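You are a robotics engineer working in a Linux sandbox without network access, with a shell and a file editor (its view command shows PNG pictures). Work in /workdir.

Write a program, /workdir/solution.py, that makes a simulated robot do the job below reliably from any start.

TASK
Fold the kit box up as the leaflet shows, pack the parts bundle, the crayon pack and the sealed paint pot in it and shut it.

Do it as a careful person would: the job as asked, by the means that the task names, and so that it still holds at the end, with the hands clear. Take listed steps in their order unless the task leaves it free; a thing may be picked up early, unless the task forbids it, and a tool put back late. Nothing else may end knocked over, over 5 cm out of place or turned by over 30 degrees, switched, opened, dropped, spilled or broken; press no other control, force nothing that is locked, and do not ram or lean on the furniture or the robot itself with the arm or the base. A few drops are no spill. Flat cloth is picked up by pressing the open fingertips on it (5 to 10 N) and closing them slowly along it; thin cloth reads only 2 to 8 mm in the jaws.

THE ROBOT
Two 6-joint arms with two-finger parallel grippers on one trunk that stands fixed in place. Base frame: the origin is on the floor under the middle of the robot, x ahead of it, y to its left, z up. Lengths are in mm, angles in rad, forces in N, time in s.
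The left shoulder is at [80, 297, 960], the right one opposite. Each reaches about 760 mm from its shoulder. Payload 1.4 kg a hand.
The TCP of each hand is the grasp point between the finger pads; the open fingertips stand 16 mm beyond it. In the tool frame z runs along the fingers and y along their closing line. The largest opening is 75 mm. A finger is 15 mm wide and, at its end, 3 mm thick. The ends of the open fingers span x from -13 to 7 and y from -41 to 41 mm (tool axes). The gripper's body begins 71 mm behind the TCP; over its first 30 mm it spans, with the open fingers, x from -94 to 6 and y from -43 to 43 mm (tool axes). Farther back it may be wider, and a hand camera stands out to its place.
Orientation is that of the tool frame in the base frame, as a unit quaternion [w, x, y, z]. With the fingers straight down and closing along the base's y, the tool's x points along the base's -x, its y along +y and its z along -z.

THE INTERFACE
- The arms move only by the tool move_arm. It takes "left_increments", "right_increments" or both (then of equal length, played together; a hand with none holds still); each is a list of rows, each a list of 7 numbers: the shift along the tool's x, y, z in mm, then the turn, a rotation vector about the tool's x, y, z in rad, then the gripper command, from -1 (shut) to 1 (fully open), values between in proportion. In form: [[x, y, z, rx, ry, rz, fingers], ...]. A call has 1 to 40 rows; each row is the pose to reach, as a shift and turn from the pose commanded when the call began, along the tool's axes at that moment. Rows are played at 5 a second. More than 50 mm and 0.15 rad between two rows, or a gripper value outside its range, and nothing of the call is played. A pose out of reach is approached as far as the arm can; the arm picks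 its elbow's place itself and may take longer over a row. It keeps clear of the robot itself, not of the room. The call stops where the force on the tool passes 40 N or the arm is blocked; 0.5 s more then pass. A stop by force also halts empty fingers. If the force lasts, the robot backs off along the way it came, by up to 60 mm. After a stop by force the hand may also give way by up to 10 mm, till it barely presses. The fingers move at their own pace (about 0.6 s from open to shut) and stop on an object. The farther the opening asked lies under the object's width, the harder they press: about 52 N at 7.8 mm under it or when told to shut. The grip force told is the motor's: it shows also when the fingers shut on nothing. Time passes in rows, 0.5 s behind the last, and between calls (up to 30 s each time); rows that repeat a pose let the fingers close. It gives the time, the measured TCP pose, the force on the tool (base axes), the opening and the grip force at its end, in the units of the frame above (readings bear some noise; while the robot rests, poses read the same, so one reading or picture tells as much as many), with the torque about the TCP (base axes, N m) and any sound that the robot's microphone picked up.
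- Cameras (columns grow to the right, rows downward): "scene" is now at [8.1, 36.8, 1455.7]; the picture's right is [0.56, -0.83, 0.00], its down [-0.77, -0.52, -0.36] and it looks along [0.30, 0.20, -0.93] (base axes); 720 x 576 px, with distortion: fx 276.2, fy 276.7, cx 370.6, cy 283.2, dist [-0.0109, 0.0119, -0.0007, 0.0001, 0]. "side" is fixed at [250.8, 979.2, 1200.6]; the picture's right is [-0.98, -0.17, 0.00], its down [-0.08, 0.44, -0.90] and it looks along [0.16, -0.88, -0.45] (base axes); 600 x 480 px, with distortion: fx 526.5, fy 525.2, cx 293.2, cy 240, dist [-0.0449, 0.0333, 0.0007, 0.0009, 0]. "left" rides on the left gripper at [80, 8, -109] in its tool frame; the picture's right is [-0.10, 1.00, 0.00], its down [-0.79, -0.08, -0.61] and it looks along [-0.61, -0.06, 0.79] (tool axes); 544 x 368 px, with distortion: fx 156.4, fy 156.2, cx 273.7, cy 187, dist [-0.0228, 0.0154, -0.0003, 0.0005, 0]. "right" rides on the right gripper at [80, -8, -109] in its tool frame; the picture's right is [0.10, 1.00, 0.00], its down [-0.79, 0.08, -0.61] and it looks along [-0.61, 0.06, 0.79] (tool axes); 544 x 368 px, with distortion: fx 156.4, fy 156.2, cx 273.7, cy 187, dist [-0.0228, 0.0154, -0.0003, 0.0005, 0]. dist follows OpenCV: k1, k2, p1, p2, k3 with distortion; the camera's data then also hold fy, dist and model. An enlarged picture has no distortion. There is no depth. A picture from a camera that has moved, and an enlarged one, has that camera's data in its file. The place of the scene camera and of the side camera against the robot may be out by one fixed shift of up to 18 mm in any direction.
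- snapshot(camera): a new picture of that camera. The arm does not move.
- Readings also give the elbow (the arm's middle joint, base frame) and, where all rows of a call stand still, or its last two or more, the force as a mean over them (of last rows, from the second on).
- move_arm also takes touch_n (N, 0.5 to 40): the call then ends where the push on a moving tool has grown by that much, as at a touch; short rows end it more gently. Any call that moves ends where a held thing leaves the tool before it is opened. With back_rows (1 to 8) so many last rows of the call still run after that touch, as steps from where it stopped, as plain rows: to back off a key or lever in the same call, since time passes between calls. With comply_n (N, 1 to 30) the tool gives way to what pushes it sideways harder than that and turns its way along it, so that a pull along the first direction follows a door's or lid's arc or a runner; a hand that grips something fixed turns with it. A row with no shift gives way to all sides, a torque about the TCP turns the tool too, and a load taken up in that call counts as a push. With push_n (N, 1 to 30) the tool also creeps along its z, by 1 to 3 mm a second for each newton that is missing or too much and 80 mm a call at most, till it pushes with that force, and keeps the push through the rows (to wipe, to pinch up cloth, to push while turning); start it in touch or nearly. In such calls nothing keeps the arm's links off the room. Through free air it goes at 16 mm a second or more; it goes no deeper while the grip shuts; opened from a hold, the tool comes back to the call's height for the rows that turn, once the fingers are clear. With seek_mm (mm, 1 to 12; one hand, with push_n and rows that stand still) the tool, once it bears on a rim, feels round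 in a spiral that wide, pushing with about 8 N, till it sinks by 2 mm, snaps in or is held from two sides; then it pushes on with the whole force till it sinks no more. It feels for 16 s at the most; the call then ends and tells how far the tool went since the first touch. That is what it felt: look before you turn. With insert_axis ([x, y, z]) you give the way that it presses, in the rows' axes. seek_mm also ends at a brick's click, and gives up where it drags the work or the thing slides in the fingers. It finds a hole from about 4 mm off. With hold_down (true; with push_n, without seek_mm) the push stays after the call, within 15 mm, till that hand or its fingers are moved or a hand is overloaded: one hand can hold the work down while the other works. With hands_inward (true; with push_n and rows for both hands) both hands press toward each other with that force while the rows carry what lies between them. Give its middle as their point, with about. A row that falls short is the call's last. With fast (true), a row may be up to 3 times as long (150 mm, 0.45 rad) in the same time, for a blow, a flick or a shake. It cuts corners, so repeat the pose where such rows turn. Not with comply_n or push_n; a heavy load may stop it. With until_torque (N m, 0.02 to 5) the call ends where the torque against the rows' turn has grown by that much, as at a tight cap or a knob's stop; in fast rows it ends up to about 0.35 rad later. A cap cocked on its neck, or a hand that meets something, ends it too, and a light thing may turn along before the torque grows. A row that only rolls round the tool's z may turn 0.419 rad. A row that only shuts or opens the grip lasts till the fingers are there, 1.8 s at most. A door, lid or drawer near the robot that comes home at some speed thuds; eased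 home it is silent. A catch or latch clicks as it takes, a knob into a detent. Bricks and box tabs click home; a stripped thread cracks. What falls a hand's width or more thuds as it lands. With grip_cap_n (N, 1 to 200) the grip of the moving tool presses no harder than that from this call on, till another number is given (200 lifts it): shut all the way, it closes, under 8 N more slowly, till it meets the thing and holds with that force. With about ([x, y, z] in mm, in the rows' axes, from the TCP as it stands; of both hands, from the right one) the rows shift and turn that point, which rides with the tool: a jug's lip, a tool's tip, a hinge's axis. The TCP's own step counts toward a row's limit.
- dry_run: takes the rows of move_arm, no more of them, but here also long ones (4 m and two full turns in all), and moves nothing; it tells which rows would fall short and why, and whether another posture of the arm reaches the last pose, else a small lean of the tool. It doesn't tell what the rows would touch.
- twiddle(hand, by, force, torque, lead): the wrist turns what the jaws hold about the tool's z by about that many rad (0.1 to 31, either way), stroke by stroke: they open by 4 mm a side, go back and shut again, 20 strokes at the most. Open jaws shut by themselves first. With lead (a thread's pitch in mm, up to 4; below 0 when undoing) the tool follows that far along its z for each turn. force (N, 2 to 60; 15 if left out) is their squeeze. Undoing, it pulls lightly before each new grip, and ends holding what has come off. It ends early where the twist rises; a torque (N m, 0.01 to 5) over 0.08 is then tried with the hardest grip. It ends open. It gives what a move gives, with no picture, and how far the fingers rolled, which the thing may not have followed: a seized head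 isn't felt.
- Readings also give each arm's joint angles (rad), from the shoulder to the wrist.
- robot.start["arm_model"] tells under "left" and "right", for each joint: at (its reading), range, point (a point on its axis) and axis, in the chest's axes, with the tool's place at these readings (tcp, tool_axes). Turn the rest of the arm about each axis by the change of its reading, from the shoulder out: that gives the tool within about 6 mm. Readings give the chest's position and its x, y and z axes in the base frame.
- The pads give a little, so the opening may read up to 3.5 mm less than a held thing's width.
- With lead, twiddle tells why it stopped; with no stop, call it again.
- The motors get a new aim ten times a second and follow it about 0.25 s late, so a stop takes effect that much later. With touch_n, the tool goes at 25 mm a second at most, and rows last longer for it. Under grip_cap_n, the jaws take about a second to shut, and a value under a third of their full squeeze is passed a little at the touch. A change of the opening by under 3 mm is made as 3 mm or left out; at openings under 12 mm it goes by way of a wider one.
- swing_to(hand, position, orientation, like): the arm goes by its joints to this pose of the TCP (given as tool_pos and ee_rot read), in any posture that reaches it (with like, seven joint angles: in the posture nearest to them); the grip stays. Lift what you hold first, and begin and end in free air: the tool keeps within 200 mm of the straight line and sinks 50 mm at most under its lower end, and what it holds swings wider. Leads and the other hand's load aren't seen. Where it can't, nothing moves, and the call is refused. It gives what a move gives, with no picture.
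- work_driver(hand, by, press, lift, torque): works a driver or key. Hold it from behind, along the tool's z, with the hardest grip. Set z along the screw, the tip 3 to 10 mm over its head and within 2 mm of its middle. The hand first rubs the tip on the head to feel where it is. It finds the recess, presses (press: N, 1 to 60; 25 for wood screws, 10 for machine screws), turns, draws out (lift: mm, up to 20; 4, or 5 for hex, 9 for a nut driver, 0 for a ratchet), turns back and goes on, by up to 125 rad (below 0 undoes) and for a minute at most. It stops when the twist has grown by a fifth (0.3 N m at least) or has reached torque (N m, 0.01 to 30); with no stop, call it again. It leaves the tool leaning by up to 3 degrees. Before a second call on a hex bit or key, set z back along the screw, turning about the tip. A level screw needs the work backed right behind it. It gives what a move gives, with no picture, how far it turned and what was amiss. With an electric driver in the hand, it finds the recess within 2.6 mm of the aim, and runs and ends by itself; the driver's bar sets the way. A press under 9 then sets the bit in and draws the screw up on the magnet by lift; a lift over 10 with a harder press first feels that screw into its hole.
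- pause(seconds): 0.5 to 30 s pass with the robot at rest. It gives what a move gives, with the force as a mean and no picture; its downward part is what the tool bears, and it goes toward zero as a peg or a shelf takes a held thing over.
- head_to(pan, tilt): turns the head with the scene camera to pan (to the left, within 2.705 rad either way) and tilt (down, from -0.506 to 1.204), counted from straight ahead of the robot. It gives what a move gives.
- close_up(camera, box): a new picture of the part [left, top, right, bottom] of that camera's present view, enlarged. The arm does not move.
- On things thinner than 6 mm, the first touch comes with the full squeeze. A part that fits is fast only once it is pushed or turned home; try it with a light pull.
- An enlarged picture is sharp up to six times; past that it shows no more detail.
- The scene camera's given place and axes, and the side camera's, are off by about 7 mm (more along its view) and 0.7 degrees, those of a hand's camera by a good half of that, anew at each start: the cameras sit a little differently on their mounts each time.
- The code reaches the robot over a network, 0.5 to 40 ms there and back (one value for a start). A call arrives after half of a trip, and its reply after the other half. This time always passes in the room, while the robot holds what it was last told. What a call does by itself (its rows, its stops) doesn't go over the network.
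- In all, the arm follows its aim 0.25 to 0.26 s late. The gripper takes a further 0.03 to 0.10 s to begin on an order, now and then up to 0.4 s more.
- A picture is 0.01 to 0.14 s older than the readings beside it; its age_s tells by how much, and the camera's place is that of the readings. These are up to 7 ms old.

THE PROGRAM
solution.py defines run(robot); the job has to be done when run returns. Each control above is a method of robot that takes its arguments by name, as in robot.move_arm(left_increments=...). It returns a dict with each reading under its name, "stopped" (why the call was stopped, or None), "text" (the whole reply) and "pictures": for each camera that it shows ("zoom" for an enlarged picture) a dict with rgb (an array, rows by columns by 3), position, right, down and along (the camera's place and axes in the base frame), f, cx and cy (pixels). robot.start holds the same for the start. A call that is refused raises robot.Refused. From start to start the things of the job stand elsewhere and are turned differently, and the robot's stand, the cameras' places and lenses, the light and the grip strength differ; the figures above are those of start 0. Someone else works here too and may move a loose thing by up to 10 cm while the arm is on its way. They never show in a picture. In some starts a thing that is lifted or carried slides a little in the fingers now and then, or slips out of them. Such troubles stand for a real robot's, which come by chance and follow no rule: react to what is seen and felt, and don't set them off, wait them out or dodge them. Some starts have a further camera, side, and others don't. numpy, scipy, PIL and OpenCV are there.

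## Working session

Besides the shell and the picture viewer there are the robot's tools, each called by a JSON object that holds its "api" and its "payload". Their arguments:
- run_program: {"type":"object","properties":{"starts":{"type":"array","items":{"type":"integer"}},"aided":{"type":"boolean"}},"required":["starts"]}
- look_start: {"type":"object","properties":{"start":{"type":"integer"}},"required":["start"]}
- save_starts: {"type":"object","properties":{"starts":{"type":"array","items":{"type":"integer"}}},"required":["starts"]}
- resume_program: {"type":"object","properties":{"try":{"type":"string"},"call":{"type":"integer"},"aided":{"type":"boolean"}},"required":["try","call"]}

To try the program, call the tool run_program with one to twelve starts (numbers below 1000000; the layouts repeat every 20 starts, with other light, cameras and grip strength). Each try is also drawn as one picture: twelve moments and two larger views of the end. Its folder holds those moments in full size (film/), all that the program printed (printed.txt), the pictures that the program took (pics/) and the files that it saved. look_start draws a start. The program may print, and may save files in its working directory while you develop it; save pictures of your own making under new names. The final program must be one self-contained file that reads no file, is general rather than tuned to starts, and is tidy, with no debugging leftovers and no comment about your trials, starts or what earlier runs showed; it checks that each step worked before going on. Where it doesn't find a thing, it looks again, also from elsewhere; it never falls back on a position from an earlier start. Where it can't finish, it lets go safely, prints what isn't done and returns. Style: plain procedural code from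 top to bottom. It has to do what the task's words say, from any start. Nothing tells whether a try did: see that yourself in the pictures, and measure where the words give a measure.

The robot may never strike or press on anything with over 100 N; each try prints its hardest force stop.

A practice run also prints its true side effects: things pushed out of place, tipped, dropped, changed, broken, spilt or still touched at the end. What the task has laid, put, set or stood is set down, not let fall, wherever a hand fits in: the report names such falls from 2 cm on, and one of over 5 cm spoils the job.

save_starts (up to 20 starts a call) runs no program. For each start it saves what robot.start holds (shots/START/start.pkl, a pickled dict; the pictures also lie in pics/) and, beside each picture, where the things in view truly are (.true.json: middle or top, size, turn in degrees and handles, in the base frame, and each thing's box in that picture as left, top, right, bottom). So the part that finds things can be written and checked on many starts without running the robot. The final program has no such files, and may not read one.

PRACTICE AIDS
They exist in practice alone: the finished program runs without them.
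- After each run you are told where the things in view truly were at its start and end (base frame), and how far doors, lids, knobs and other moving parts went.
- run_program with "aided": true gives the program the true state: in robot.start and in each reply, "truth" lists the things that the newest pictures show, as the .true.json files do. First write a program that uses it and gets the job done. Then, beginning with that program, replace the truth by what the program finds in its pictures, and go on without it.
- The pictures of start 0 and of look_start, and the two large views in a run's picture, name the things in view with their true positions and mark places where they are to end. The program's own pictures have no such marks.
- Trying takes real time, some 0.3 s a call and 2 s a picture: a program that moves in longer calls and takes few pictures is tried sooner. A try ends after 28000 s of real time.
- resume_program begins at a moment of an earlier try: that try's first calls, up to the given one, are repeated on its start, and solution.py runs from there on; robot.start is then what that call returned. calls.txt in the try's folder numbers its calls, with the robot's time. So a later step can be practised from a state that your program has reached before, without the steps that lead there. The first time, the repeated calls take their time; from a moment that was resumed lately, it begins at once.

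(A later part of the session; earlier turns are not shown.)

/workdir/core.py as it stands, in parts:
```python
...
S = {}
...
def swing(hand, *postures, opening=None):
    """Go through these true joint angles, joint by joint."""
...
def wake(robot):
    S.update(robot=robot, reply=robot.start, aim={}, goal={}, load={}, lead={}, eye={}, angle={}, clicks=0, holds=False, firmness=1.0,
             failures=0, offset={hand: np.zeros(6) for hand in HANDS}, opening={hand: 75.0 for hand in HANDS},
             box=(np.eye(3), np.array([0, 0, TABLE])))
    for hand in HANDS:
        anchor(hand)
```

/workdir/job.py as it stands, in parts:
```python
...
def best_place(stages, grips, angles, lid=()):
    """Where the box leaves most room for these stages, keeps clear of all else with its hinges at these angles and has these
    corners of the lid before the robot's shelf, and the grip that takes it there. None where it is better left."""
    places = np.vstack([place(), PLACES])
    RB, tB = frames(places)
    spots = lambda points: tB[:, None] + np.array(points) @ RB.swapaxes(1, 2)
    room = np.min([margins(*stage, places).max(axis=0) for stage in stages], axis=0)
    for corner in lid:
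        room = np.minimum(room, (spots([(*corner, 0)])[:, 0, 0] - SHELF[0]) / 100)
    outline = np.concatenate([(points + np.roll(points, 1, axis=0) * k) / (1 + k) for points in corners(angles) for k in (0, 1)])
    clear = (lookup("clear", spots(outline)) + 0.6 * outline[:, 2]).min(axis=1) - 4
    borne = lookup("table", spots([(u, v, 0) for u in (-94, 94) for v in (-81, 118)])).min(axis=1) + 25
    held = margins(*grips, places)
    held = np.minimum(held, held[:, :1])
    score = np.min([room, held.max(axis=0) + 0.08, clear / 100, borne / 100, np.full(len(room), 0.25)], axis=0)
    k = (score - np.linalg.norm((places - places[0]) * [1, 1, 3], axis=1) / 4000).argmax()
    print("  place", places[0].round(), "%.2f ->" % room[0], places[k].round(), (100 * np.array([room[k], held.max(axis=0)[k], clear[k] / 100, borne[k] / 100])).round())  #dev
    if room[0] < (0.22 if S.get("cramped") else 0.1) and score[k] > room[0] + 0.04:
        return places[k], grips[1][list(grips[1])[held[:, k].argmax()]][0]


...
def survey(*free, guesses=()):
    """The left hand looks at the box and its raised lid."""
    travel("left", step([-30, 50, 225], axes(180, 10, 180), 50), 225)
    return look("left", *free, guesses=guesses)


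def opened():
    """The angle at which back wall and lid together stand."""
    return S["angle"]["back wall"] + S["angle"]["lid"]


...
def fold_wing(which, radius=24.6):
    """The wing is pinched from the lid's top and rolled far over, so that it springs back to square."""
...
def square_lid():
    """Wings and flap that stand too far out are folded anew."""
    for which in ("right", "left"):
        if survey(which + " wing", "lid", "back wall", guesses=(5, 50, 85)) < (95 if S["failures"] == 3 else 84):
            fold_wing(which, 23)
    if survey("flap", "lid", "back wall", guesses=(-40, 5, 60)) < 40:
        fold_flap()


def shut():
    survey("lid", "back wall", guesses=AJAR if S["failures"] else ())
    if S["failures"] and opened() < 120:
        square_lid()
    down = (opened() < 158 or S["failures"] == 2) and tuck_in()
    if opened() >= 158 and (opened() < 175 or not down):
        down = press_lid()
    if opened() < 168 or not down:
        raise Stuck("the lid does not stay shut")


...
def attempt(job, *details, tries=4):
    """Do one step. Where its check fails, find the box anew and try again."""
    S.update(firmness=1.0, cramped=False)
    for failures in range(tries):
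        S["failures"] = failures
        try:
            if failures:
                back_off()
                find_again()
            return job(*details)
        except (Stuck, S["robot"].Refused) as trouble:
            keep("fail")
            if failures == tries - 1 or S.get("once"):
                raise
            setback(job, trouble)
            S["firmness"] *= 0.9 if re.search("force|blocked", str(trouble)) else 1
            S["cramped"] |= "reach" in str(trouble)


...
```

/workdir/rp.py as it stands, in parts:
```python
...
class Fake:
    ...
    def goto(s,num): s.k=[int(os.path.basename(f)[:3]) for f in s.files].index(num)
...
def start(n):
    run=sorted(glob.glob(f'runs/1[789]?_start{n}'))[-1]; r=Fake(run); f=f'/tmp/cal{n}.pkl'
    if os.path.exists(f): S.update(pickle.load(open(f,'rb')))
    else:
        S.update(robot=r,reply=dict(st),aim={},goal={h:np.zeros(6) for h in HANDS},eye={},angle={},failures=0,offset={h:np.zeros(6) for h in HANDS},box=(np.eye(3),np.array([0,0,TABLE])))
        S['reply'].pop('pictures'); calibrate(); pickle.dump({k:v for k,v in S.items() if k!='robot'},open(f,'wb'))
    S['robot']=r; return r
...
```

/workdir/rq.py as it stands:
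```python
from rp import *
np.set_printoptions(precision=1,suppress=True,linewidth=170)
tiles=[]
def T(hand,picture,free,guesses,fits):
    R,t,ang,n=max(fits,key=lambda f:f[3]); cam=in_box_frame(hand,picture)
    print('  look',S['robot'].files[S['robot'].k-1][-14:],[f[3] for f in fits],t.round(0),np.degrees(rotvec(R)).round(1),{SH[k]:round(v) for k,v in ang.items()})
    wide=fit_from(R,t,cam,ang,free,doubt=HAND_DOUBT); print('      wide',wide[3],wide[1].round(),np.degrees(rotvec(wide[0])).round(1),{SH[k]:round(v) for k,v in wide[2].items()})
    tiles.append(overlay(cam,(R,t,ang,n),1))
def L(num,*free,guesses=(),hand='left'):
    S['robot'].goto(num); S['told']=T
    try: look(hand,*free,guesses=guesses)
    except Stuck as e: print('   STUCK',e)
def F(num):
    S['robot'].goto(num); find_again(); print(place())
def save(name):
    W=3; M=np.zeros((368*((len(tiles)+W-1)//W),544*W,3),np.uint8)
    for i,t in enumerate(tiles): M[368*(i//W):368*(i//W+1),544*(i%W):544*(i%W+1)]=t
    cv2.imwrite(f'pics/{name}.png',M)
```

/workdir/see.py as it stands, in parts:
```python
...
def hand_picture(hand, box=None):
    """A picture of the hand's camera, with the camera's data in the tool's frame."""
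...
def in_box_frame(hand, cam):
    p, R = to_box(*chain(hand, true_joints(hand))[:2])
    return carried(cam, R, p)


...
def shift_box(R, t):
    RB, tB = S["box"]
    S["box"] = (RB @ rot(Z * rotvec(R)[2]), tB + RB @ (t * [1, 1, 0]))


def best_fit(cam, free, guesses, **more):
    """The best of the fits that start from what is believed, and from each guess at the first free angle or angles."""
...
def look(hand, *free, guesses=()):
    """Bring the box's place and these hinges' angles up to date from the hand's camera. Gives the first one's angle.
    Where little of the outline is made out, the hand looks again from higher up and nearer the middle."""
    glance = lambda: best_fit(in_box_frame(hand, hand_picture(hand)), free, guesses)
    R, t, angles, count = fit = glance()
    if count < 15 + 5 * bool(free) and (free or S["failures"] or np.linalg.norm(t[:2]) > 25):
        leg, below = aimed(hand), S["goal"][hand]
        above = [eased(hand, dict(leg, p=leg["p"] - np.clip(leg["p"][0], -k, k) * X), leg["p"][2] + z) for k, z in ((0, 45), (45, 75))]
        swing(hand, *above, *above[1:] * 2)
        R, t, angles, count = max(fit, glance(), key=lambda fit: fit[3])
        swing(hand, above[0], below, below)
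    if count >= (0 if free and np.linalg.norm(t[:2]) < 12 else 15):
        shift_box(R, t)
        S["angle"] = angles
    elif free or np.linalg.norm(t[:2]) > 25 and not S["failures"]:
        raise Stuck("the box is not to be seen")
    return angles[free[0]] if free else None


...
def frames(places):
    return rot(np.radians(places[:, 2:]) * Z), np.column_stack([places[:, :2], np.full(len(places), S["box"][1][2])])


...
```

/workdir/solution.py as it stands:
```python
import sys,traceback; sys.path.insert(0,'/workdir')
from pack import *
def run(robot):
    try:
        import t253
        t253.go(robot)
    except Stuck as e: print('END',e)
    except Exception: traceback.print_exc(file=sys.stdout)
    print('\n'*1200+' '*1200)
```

{"api": "resume_program", "payload": {"try": "181_start253", "call": 507, "aided": true}}

```text
start 253: the program ran to its end; ended at 1250 s after 146 calls; force stops 1, the hardest at 42 N; side effects: none; picture: runs/182_start253/film.png
truly, at the start (base frame, mm): kit box middle [333.0, 202.0, 741.0], turned 69.0 degrees; parts bundle middle [655.0, -74.0, 755.0], turned -141.0 degrees; kit box inside top [332.0, 203.0, 743.0], turned 69.0 degrees; crayon pack middle [605.0, -11.0, 755.0], turned -141.0 degrees; sealed paint pot middle [555.0, 51.0, 759.0], turned -141.0 degrees; kit box right side middle [373.0, 307.0, 741.0], turned to 0.0 degrees (shut 90.0, open 0.0); kit box back wall middle [239.0, 237.0, 741.0], turned to -0.0 degrees (shut 90.0, open 0.0); kit box right back ear middle [280.0, 342.0, 741.0], turned to 0.0 degrees (shut 90.0, open 0.0); kit box front wall middle [427.0, 167.0, 741.0], turned to -0.0 degrees (shut 90.0, open 0.0); kit box wall top middle [447.0, 159.0, 741.0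], turned to 0.0 degrees (shut 90.0, open 0.0); kit box left side middle [293.0, 97.0, 741.0], turned to 0.0 degrees (shut 90.0, open 0.0); kit box right front ear middle [467.0, 272.0, 741.0], turned to 0.0 degrees (shut 90.0, open 0.0); kit box inner wall middle [468.0, 151.0, 741.0], turned to 0.0 degrees (shut 90.0, open 0.0); kit box left back ear middle [201.0, 132.0, 741.0], turned to 0.0 degrees (shut 90.0, open 0.0); kit box lid middle [151.0, 271.0, 741.0], turned to 0.0 degrees (shut 90.0, open 0.0); kit box left front ear middle [388.0, 61.0, 741.0], turned to 0.0 degrees (shut 90.0, open 0.0)
truly, at the end (base frame, mm): kit box middle [462.0, 165.0, 741.0], turned 29.0 degrees; parts bundle middle [471.0, 196.0, 751.0], turned -157.0 degrees; kit box inside top [461.0, 167.0, 743.0], turned 29.0 degrees; crayon pack middle [501.0, 152.0, 751.0], turned -152.0 degrees; sealed paint pot middle [427.0, 128.0, 755.0], turned -146.0 degrees; kit box lid flap middle [436.0, 213.0, 906.0], turned to 62.3 degrees (shut 90.0, open 0.0); kit box left lid wing middle [346.0, 191.0, 829.0], turned to 89.9 degrees (shut 90.0, open 0.0); kit box lid middle [418.0, 246.0, 831.0], turned to 81.7 degrees (shut 90.0, open 0.0); kit box right lid wing middle [508.0, 296.0, 834.0], turned to -8.3 degrees (shut 90.0, open 0.0); kit box left back ear middle [362.0, 194.0, 760.0], turned to 103.6 degrees (shut 90.0, open 0.0); kit box left side middle [379.0, 120.0, 760.0], turned to 88.1 degrees (shut 90.0, open 0.0); kit box back wall middle [415.0, 252.0, 750.0], turned to 25.9 degrees (shut 90.0, open 0.0); kit box right back ear middle [491.0, 266.0, 760.0], turned to 100.1 degrees (shut 90.0, open 0.0); kit box wall top middle [499.0, 96.0, 779.0], turned to 84.1 degrees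 (shut 90.0, open 0.0); kit box inner wall middle [498.0, 100.0, 761.0], turned to 94.7 degrees (shut 90.0, open 0.0); kit box right side middle [545.0, 211.0, 760.0], turned to 88.1 degrees (shut 90.0, open 0.0)
truly, parts that move: kit box right side turns from 90 (shut) to 0 (open) degrees: 0 at the start, 0 to 150.8 on the way, 88.1 at the end; kit box back wall turns from 90 (shut) to 0 (open) degrees: -0 at the start, -0.5 to 91.9 on the way, 25.9 at the end; kit box right back ear turns from 90 (shut) to 0 (open) degrees: 0 at the start, -39 to 169.4 on the way, 100.1 at the end; kit box front wall turns from 90 (shut) to 0 (open) degrees: -0 at the start, -0 to 91.2 on the way, 89.2 at the end; kit box wall top turns from 90 (shut) to 0 (open) degrees: 0 at the start, 0 to 97.6 on the way, 84.1 at the end; kit box left side turns from 90 (shut) to 0 (open) degrees: 0 at the start, 0 to 143.9 on the way, 88.1 at the end; kit box right front ear turns from 90 (shut) to 0 (open) degrees: 0 at the start, -38.5 to 150.2 on the way, 89.5 at the end; kit box inner wall turns from 90 (shut) to 0 (open) degrees: 0 at the start, 0 to 112 on the way, 94.7 at the end
S=88 LFE=89 RFE=90 FW=89 WT=84 IW=95 LBE=104 RBE=100 BW=26 LID=82 LW=90 RW=-8 FL=62 box 462,165 29
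```

```bash
cd /workdir; cp sol_v10.py solution.py; grep -v "^\s*$" runs/182_start253/printed.txt | cut -c1-175 | head -150; ls runs/182_start253/pics/*.png | sed 's#.*/##' | tr '\n' ' '
```

```text
LFE=89 RFE=90 FW=89 WT=86 IW=93 LBE=92 RBE=98 BW=91 LID=47 LW=90 RW=75 FL=93 box 415,117 22
now l [ 5.7  1.9 87.1] lean [ 1. 35.] F [0. 1. 2.] w63.8 LFE=89 RFE=90 FW=89 WT=86 IW=93 LBE=92 RBE=98 BW=91 LID=47 RW=75 FL=93 box 415,117,741 22 t0
rear l [ 6.  56.6 48.3] lean [ 1. 35.] F [0. 1. 2.] w63.8 
now r [ -0.7 -90.3  47.2] lean [-15.  -9.] F [-2. -1.  1.] w0.0 
guide [ 22. -36.] [ 0. -3. -9.] l [ 4.6  2.  79.5] lean [ 1. 34.] F [-0.  9. 23.] w64.4 LBE=96
LFE=89 RFE=90 FW=89 WT=86 IW=93 LBE=96 RBE=98 BW=91 LID=47 LW=90 RW=75 FL=92 box 415,117 22
guide [ 14. -17.] [ 0.  0. -4.] l [ 5.8 13.9 76.8] lean [-1. 33.] F [ 3. -2.  4.] w60.8 LBE=93 FL=90
guide [  6. -10.] [ 0. -0. -8.] l [ 5.4 21.1 69.5] lean [-1. 30.] F [0. 0. 7.] w60.8 
LFE=89 RFE=90 FW=89 WT=86 IW=93 LBE=92 RBE=98 BW=91 LID=47 LW=90 RW=75 FL=90 box 415,117 22
guide [  3. -20.] [ 0. -6. -9.] l [ 2.2 21.  57.6] lean [ 1. 27.] F [-2. 11. 31.] w64.4 LBE=102 RBE=103 FL=64 box 415,116,741 22 t0
guide [  6. -21.] [ 0. -9. -9.] l [ 2.3 17.6 58.2] lean [ 1. 27.] F [ 0. 15. 32.] w64.1 LBE=113 RBE=114 box 416,115,741 22 t0
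LFE=89 RFE=90 FW=89 WT=86 IW=93 LBE=113 RBE=114 BW=92 LID=46 LW=90 RW=75 FL=64 box 416,115 22
off l [ -0.2 182.4 170.5] lean [ 0. -8.] F [ 5. -3.  1.] w75.0 LS=89 RS=88 LW=90 FL=67 box 418,110,741 22 t0
  look27 [67, 57, 123, 43, 65, 65] [  8. -40.] 0.1 LID=31/27 BW=41/45
LS=89 RS=88 LFE=89 RFE=90 FW=89 WT=86 IW=93 LBE=92 RBE=99 BW=45 LID=27 LW=90 RW=75 FL=62 box 418,111 22
KEEP left call 27 t 1052.2 LS=89 RS=88 LFE=89 RFE=90 FW=89 WT=86 IW=93 LBE=92 RBE=99 BW=45 LID=27 LW=90 RW=75 FL=62 box 418,111 22
  again [-7.6  2.9 -0. ] 145 -0.4489659406644996
  look39 [122, 64, 118, 35, 56, 55] [ 8. -3.] 0.5 LID=31/27 BW=41/45
  look43 [152, 144, 148, 152] [-0.  2.] 0.2 RW=88/75 LID=31/27 BW=41/45
  look47 [138, 110, 110, 135] [1. 0.] 0.2 LW=97/90 LID=31/27 BW=41/45
  look51 [148, 112, 112, 140] [-1.  0.] -0.1 FL=92/62 LID=31/27 BW=41/45
  place [411. 131.  25.] 0.28 -> [380. 190.  20.] [ 26.  39.  30. 115.]
stop r [  3.6 -82.1  23.4] lean [-17. -24.] F [3. 0. 1.] w0.0 RBE=99 LID=27 FL=62 box 418,111,741 22 t0
behind l [ -0.3 179.9 183.3] lean [-0. -9.] F [0. 1. 3.] w75.0 FL=67 box 418,110,741 22 t0
pushed [ 0.  28.2 61.3] l [ 3.5 34.8 89.2] lean [-1. 23.] F [-5.  6. 30.] w75.0 LBE=92 BW=-0 LID=99 FL=72 box 432,111,742 27 t0
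KEEP ajar call 60 t 1110.2 LS=89 RS=88 LFE=89 RFE=90 FW=89 WT=86 IW=93 LBE=92 RBE=99 LID=99 LW=90 RW=74 FL=72 box 432,111 27
guide [-20. -22.] [ 0. -9. -9.] l [ 5.3 48.4 83. ] lean [-2. 22.] F [-7. 10. 33.] w63.0 LID=94 FL=84 box 436,110,743 29 t1
   ! stopped in row 2 (left hand): the force on the tool passed its limit at 42  []
stuck stopped in row 2 (left hand): the force on the tool passed its limit at 42 N (the readings are from after the stop); the commanded pose is now the measured one LS=89 RS=
KEEP fail call 63 t 1113.4 LS=89 RS=88 LFE=89 RFE=90 FW=89 WT=86 IW=93 LBE=92 RBE=98 LID=89 LW=90 RW=74 FL=68 box 437,109 28
  again [ 8.   8.3 -0.6] 97 5.69690818506373
  look80 [161, 86, 159, 52, 53, 77] [ 8. -4.] 0.6 LID=46/48 BW=22/21
  look84 [151, 140, 139, 148] [1. 2.] 0.2 RW=85/74 LID=49/48 BW=20/21
  look88 [147, 118, 115, 141] [-0. -1.] -0.2 LW=101/90 LID=48/48 BW=21/21
  look92 [154, 119, 120, 147] [-1. -1.] -0.2 FL=102/62 LID=50/48 BW=19/21
  place [422. 142.  31.] 0.02 -> [420. 200.  32.] [32. 18. 27. 96.]
  look98 [-8] [-11.  -3.] -0.3 
  look100 [29] [-16.  -2.] -0.2 
pinch r [ -5.3 -78.   25.6] lean [-34.  -0.] F [-6. -0.  2.] w8.7 IW=95 BW=21 LID=48 box 433,121,741 28 t0
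carried r [ -5.2 -79.8  26.8] lean [-34.   0.] F [-7. -2.  1.] w8.7  box 449,184,742 29 t0
off r [-28.8 -79.2  66.5] lean [-34.  -0.] F [ 1.  1. -1.] w33.9  box 449,184,741 29 t0
stop r [  0.9 -83.4  22.2] lean [-34. -20.] F [-7. -1.  1.] w0.0 
behind l [ -0.1 186.7 175.6] lean [-0. -8.] F [0. 1. 2.] w74.5 FL=62
pushed [ 0.  28.2 61.3] l [ 13.5  -1.2 146.9] lean [ 0. 44.] F [-1. 14. 27.] w75.0 WT=84 LBE=110 BW=39 LID=82 LW=88 RW=67 box 471,160,741 28 t0
KEEP ajar call 113 t 1201.8 LS=88 RS=88 LFE=89 RFE=90 FW=89 WT=84 IW=95 LBE=110 RBE=98 BW=39 LID=82 LW=88 RW=67 FL=62 box 471,160 28
guide [ 36. -85.] [ 0. -9. -9.] l [ 13.6  -8.2 146.3] lean [ 0. 47.] F [-1. 12. 26.] w61.0 BW=43 LID=80 RW=66 box 472,159,741 28 t0
guide [ 41. -30.] [ 0. -1. -9.] l [  6.3 -12.9  91.7] lean [-0. 39.] F [-1. -0. 13.] w59.1 LBE=172 BW=35 LID=118 LW=97 RW=1 box 461,168,741 29 t0
guide [ 28. -19.] [ 0.  5. -9.] l [ 7.4  0.1 80.6] lean [-1. 35.] F [-1. -3. 15.] w58.8 BW=29 LID=121 RW=-2 box 460,169,741 29 t0
guide [-6. -6.] [ 0. -1. -1.] r [   2.1 -109.3   64. ] lean [-35.  -9.] F [ 8.  1. -1.] w0.0 BW=26 LID=123
guide [-16.   2.] [ 0. -2. -0.] r [ -3.8 -87.   47.8] lean [-33. -10.] F [-1. -0. -0.] w0.0 
guide [-24.  -6.] [ 0. -5. -0.] r [  0.2 -67.4  53.3] lean [-34. -11.] F [-6. -1.  1.] w0.0 BW=24
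guide [-15.  -4.] [ 0. -6. -0.] r [  0.6 -76.3  51. ] lean [-34.  -9.] F [-1. -0.  1.] w0.0 
guide [ 19. -23.] [ 0.  6. -9.] l [ 7.   4.7 66.4] lean [-1. 30.] F [-2. -1. 28.] w62.7 RBE=116 BW=21 LID=128 RW=-32 box 460,170,741 29 t0
guide [ 18. -21.] [ 0.  7. -9.] l [ 6.8  5.6 64.5] lean [-1. 30.] F [-2. -1. 28.] w62.7 RBE=122 RW=-34
guide [-14.  10.] [ 0.  3. -9.] l [ 2.5 41.2 49.9] lean [-1. 24.] F [ 5. -4.  7.] w60.2 RBE=126 BW=25 box 458,171,741 29 t0
guide [-12.   9.] [ 0.  0. -8.] l [ 2.6 39.7 50.5] lean [-1. 24.] F [ 1. -1.  7.] w59.9 
guide [14.  4.] [ 0. -5. -0.] r [ -1.6 -58.8  43.3] lean [-33.  -6.] F [-13.  -5.  -1.] w0.0 FL=71
guide [13.  4.] [ 0. -4. -0.] r [ -1.9 -57.7  43.3] lean [-33.  -6.] F [-12.  -6.   0.] w0.0 RW=-32 FL=73 box 458,172,741 29 t0
guide [-14.  -1.] [ 0. -0. -9.] l [ 1.6 38.1 44.4] lean [ 0. 22.] F [-0.  6. 26.] w63.3 RBE=136 RW=-40 box 458,171,741 29 t0
guide [-11.   0.] [ 0. -5. -9.] l [ 1.3 34.3 43.5] lean [ 0. 22.] F [-1. 10. 23.] w63.0 RBE=152 LW=98 RW=-51 FL=71
guide [-11.  -1.] [ 0.  1. -9.] l [ 2.1 35.  39.1] lean [ 0. 21.] F [ 0.  4. 28.] w63.0 RBE=162 BW=27 LID=131 RW=-59 FL=62 box 459,170,741 29 t0
guide [-10.  -1.] [ 0. -4. -9.] l [ 1.5 33.4 38.4] lean [ 0. 21.] F [ 0.  6. 29.] w63.0  box 459,170,741 28 t0
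off l [ -0.2 151.5 176.6] lean [ 0. -8.] F [ 2. -2. -0.] w75.0 LBE=104 RBE=100 LID=82 LW=90 RW=-8 box 462,165,741 29 t0
  look146 [53, 3, 7, 33, 50, 51] [19. 11.] 0.3 LID=80/82 BW=97/26
SHUT LS=88 RS=88 LFE=89 RFE=90 FW=89 WT=84 IW=95 LBE=104 RBE=100 BW=26 LID=82 LW=90 RW=-8 FL=62 box 462,165 29
567_side.png 568_zoom.png 569_right.png 570_left.png 572_zoom.png 576_zoom.png 580_zoom.png 590_left.png 598_scene.png 602_left.png 606_left.png 610_left.png 614_left.png 623_zoom.png 640_scene.png 644_left.png 648_left.png 652_left.png 656_left.png 662_right.png 664_right.png 678_zoom.png 687_zoom.png 690_zoom.png 695_zoom.png 698_zoom.png 711_left.png 
```

```bash
cd /workdir; cat > rshut.py <<'E'
from rq import *
n=int(sys.argv[1]); r=start(n)
S['angle']={"front wall": 89, "wall top": 90, "inner wall": 89, "left front ear": 90, "right front ear": 90,"left side": 89, "right side": 89,'left back ear':92,'right back ear':92,'back wall':35,'lid':25,'left wing':90,'right wing':90,'flap':60}
S['box']=tuple(k[0] for k in frames(np.array([[410,140,30.]])))
num=lambda f:int(os.path.basename(f)[:3]); sc=[num(f) for f in r.files if 'scene' in f][-1]; F(sc)
ls=[num(f) for f in r.files if 'left' in f and num(f)>sc]; out=[]
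for k in ls:
    r.goto(k); cam=in_box_frame('left',hand_picture('left')); R,t,a,c=best_fit(cam,('lid','back wall'),AJAR); shift_box(R,t); S['angle']=a; out.append((c,round(a['back wall']),round(a['lid'])))
    S['angle'].update({"back wall": 88, "lid": 93, "flap": 85})
print('RES',n,out)
E
nproc; for n in 220 221 222 225 226 227 228 229 230 223 224 234 235 236 237 238 239 245; do echo $n; done | OMP_NUM_THREADS=1 timeout 150 xargs -P 6 -I{} sh -c 'python3 rshut.py {} 2>&1 | grep "RES\|Error"'
```

```text
2
AssertionError: ('right', 'runs/180_start222/pics/021_zoom.png')
RES 221 [(177, 16, 29), (119, 85, 93)]
RES 225 [(110, 21, 27), (99, 86, 92)]
RES 227 [(130, 22, 29), (97, 88, 93)]
RES 220 [(136, 18, 29), (107, 85, 92)]
RES 226 [(134, 20, 28), (130, 85, 92)]
RES 228 [(191, 19, 28), (134, 86, 92)]
RES 230 [(193, 15, 29), (136, 87, 90)]
RES 229 [(138, 22, 30), (128, 85, 95)]
RES 224 [(193, 19, 30), (135, 88, 92)]
RES 223 [(194, 18, 27), (136, 87, 91)]
RES 234 [(155, 20, 30), (123, 86, 93)]
RES 235 [(173, 19, 31), (126, 88, 91)]
```

```bash
cd /workdir; python3 - <<'E'
s=open('job.py').read()
def rep(a,b):
    global s
    assert s.count(a)==1,a
    s=s.replace(a,b)
rep('''    """Wings and flap that stand too far out are folded anew."""
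    for which in ("right", "left"):
        if survey(which + " wing", "lid", "back wall", guesses=(5, 50, 85)) < (95 if S["failures"] == 3 else 84):
            fold_wing(which, 23)
''','''    """A wing that stands too far out keeps the lid up. Both are folded anew, and the flap where that has bent it back."""
    fold_wing("right", 23)
    fold_wing("left", 23)
''')
rep('''    if opened() < 168 or not down:''','''    if opened() < 168 or S["fit"] < 70 or not down:''')
open('job.py','w').write(s)
s=open('see.py').read()
rep('''        swing(hand, above[0], below, below)
''','''        swing(hand, above[0], below, below)
    S["fit"] = count
''')
open('see.py','w').write(s)
s=open('core.py').read()
rep('''clicks=0, holds=False, firmness=1.0,
             failures=0, offset''','''clicks=0, holds=False, firmness=1.0,
             failures=0, cramped=False, offset''')
open('core.py','w').write(s)
s=open('job.py').read()
rep('S.get("cramped")','S["cramped"]')
open('job.py','w').write(s)
E
python3 build.py; python3 -m py_compile solution.py; diff sol_v10.py solution.py; grep -n "open(\|pickle\|#dev\|say(\|keep(" solution.py; for f in core see dev job pack; do cp $f.py ${f}_v11.py; done; cp solution.py sol_v11.py
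```

```text
undefined set() unused set() lines 1754 longest 141
326c326
<              failures=0, offset={hand: np.zeros(6) for hand in HANDS}, opening={hand: 75.0 for hand in HANDS},
---
>              failures=0, cramped=False, offset={hand: np.zeros(6) for hand in HANDS}, opening={hand: 75.0 for hand in HANDS},
417a418,434
> def fingertip(cam, tip, share):
>     """The end of the finger near that point of the tool, taking as finger what is darker than this share of the way to its ground."""
>     along, across = np.meshgrid(np.arange(-18, 16, 0.125), np.arange(-16, 16, 0.125), indexing="ij")
>     at = project(cam, tip)
>     up = unit(at - project(cam, tip + [0, np.sign(tip[1]) * 1.5, -15])) * cam["f"] / 145
>     side = np.array([-up[1], up[0]])
>     grid = at + along[..., None] * up + across[..., None] * side
>     patch = map_coordinates(cam["rgb"].max(axis=2).astype(np.float32), [grid[..., 1], grid[..., 0]], order=1)
>     patch = cv2.GaussianBlur(patch, (0, 0), 1.5)
>     dark = (patch < np.percentile(patch, [3, 70]) @ [1 - share, share]).astype(np.uint8)
>     count, labels = cv2.connectedComponents(cv2.morphologyEx(dark, cv2.MORPH_OPEN, np.ones((9, 9))))
>     finger = labels == 1 + np.argmax(np.bincount(labels[:16].ravel(), minlength=count + 1)[1:])
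>     top = np.nonzero(finger.any(axis=1))[0].max(initial=12)
>     end = np.nonzero(finger[top - 10:top - 4])[1]
>     return at + along[top, 0] * up + (end.sum() / max(len(end), 1) * 0.125 - 16) * side
> 
> 
422,439c439,445
<     tips, seen = np.array([[5, -half, 16], [5, half, 16]]), []
<     along, across = np.meshgrid(np.arange(-18, 16, 0.125), np.arange(-16, 16, 0.125), indexing="ij")
<     for tip in tips:
<         at = project(cam, tip)
<         up = unit(at - project(cam, tip + [0, np.sign(tip[1]) * 1.5, -15])) * cam["f"] / 145
<         side = np.array([-up[1], up[0]])
<         grid = at + along[..., None] * up + across[..., None] * side
<         patch = map_coordinates(cam["rgb"][..., 0].astype(np.float32), [grid[..., 1], grid[..., 0]], order=1)
<         patch = cv2.GaussianBlur(patch, (0, 0), 1.5)
<         dark = (patch < np.percentile(patch, [3, 70]).mean()).astype(np.uint8)
<         count, labels = cv2.connectedComponents(cv2.morphologyEx(dark, cv2.MORPH_OPEN, np.ones((9, 9))))
<         finger = labels == 1 + np.argmax(np.bincount(labels[:16].ravel(), minlength=count + 1)[1:])
<         top = np.nonzero(finger.any(axis=1))[0].max(initial=12)
<         middle = np.nonzero(finger[top - 10:top - 4])[1].mean()
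<         seen.append(at + along[top, 0] * up + (middle * 0.125 - 16) * side)
<     fit = least_squares(lambda d: (project(cam, tips - d) - seen).ravel(), np.zeros(3))
<     if np.abs(fit.fun).max() * 145 / cam["f"] < 1.2 and np.abs(fit.x).max() < 16:
<         S["eye"][hand] = cam["position"] + fit.x
---
>     tips = np.array([[5, -half, 16], [5, half, 16]])
>     for share in (0.5, 0.35, 0.22):
>         seen = [fingertip(cam, tip, share) for tip in tips]
>         fit = least_squares(lambda d: (project(cam, tips - d) - seen).ravel(), np.zeros(3))
>         if np.abs(fit.fun).max() * 145 / cam["f"] < 1.2 and np.abs(fit.x).max() < 16:
>             S["eye"][hand] = cam["position"] + fit.x
>             return
623a630
>     S["fit"] = count
739a747
>             p = p + 20 * bool(S["failures"]) * heading(120 * S["failures"])
824c832
<     if room[0] < 0.1 and score[k] > room[0] + 0.04:
---
>     if room[0] < (0.22 if S["cramped"] else 0.1) and score[k] > room[0] + 0.04:
1355a1364,1370
> def laid_back(part):
>     """The angles of back wall and lid, when the lid is laid back by that part of the way."""
>     total = opened() - part * (opened() - 30)
>     lid = min(S["angle"]["lid"], total)
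>     return {"back wall": total - lid, "lid": lid}
> 
> 
1359,1360c1374,1376
<     return [on_panel("flap", grip, {"flap": angle, "back wall": S["angle"]["back wall"] - part * (opened() - 30)})
<             for angle, part in ((0, 0), (30, 0.3), (60, 0.6), (90, 0.9), (115, 1), (90, 0.9), (66, 0.6), (62, 0.35))]
---
>     start = min(S["angle"].get("flap", 0), 0)
>     return [on_panel("flap", grip, {"flap": angle, **laid_back(part)})
>             for angle, part in ((start, 0), (30, 0.3), (60, 0.6), (90, 0.9), (115, 1), (90, 0.9), (66, 0.6), (62, 0.35))]
1379c1395
<     S["angle"].update({"flap": 60, "back wall": S["angle"]["back wall"] - 0.35 * (opened() - 30)})
---
>     S["angle"].update(laid_back(0.35), flap=60)
1394c1410
<     push_lid(SHUTTING)
---
>     way_in = push_lid(SHUTTING)
1411,1412c1427,1436
<     follow("left", dict(over_hinge(181, (0, 0, -4)), opening=75, point=np.array([0, -40.8, 16]), wait=2))
<     move("left", where("left") + [0, 60, 90], pace=15)
---
>     leave_lid(way_in)
>     return down
> 
> 
> def leave_lid(way_in):
>     """The rear finger rises first, or a lid that springs back would wedge the box in the hand. Then the hand goes the way it came."""
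>     tip = np.array([0, -40.8, 16])
>     follow("left", dict(over_hinge(181, (0, 0, -4)), opening=75, point=tip, wait=2))
>     follow("left", step(on_lid(168, 58), axes(180, 4, 90), 75, tip, pace=12),
>            *[dict(leg, pace=18) for leg in way_in[8:2:-1]])
1416d1439
<     return down
1431a1455,1462
> def square_lid():
>     """A wing that stands too far out keeps the lid up. Both are folded anew, and the flap where that has bent it back."""
>     fold_wing("right", 23)
>     fold_wing("left", 23)
>     if survey("flap", "lid", "back wall", guesses=(-40, 5, 60)) < 40:
>         fold_flap()
> 
> 
1435,1436c1466
<         fold_wing("right", 23)
<         fold_wing("left", 23)
---
>         square_lid()
1440c1470
<     if opened() < 168 or not down:
---
>     if opened() < 168 or S["fit"] < 70 or not down:
1461c1491
<     S["firmness"] = 1.0
---
>     S.update(firmness=1.0, cramped=False)
1473a1504
>             S["cramped"] |= "reach" in str(trouble)
1709c1740
<              ("shutting the box", (lambda: attempt(shut),))]
---
>              ("shutting the box", (lambda: attempt(shut, tries=5),))]
```

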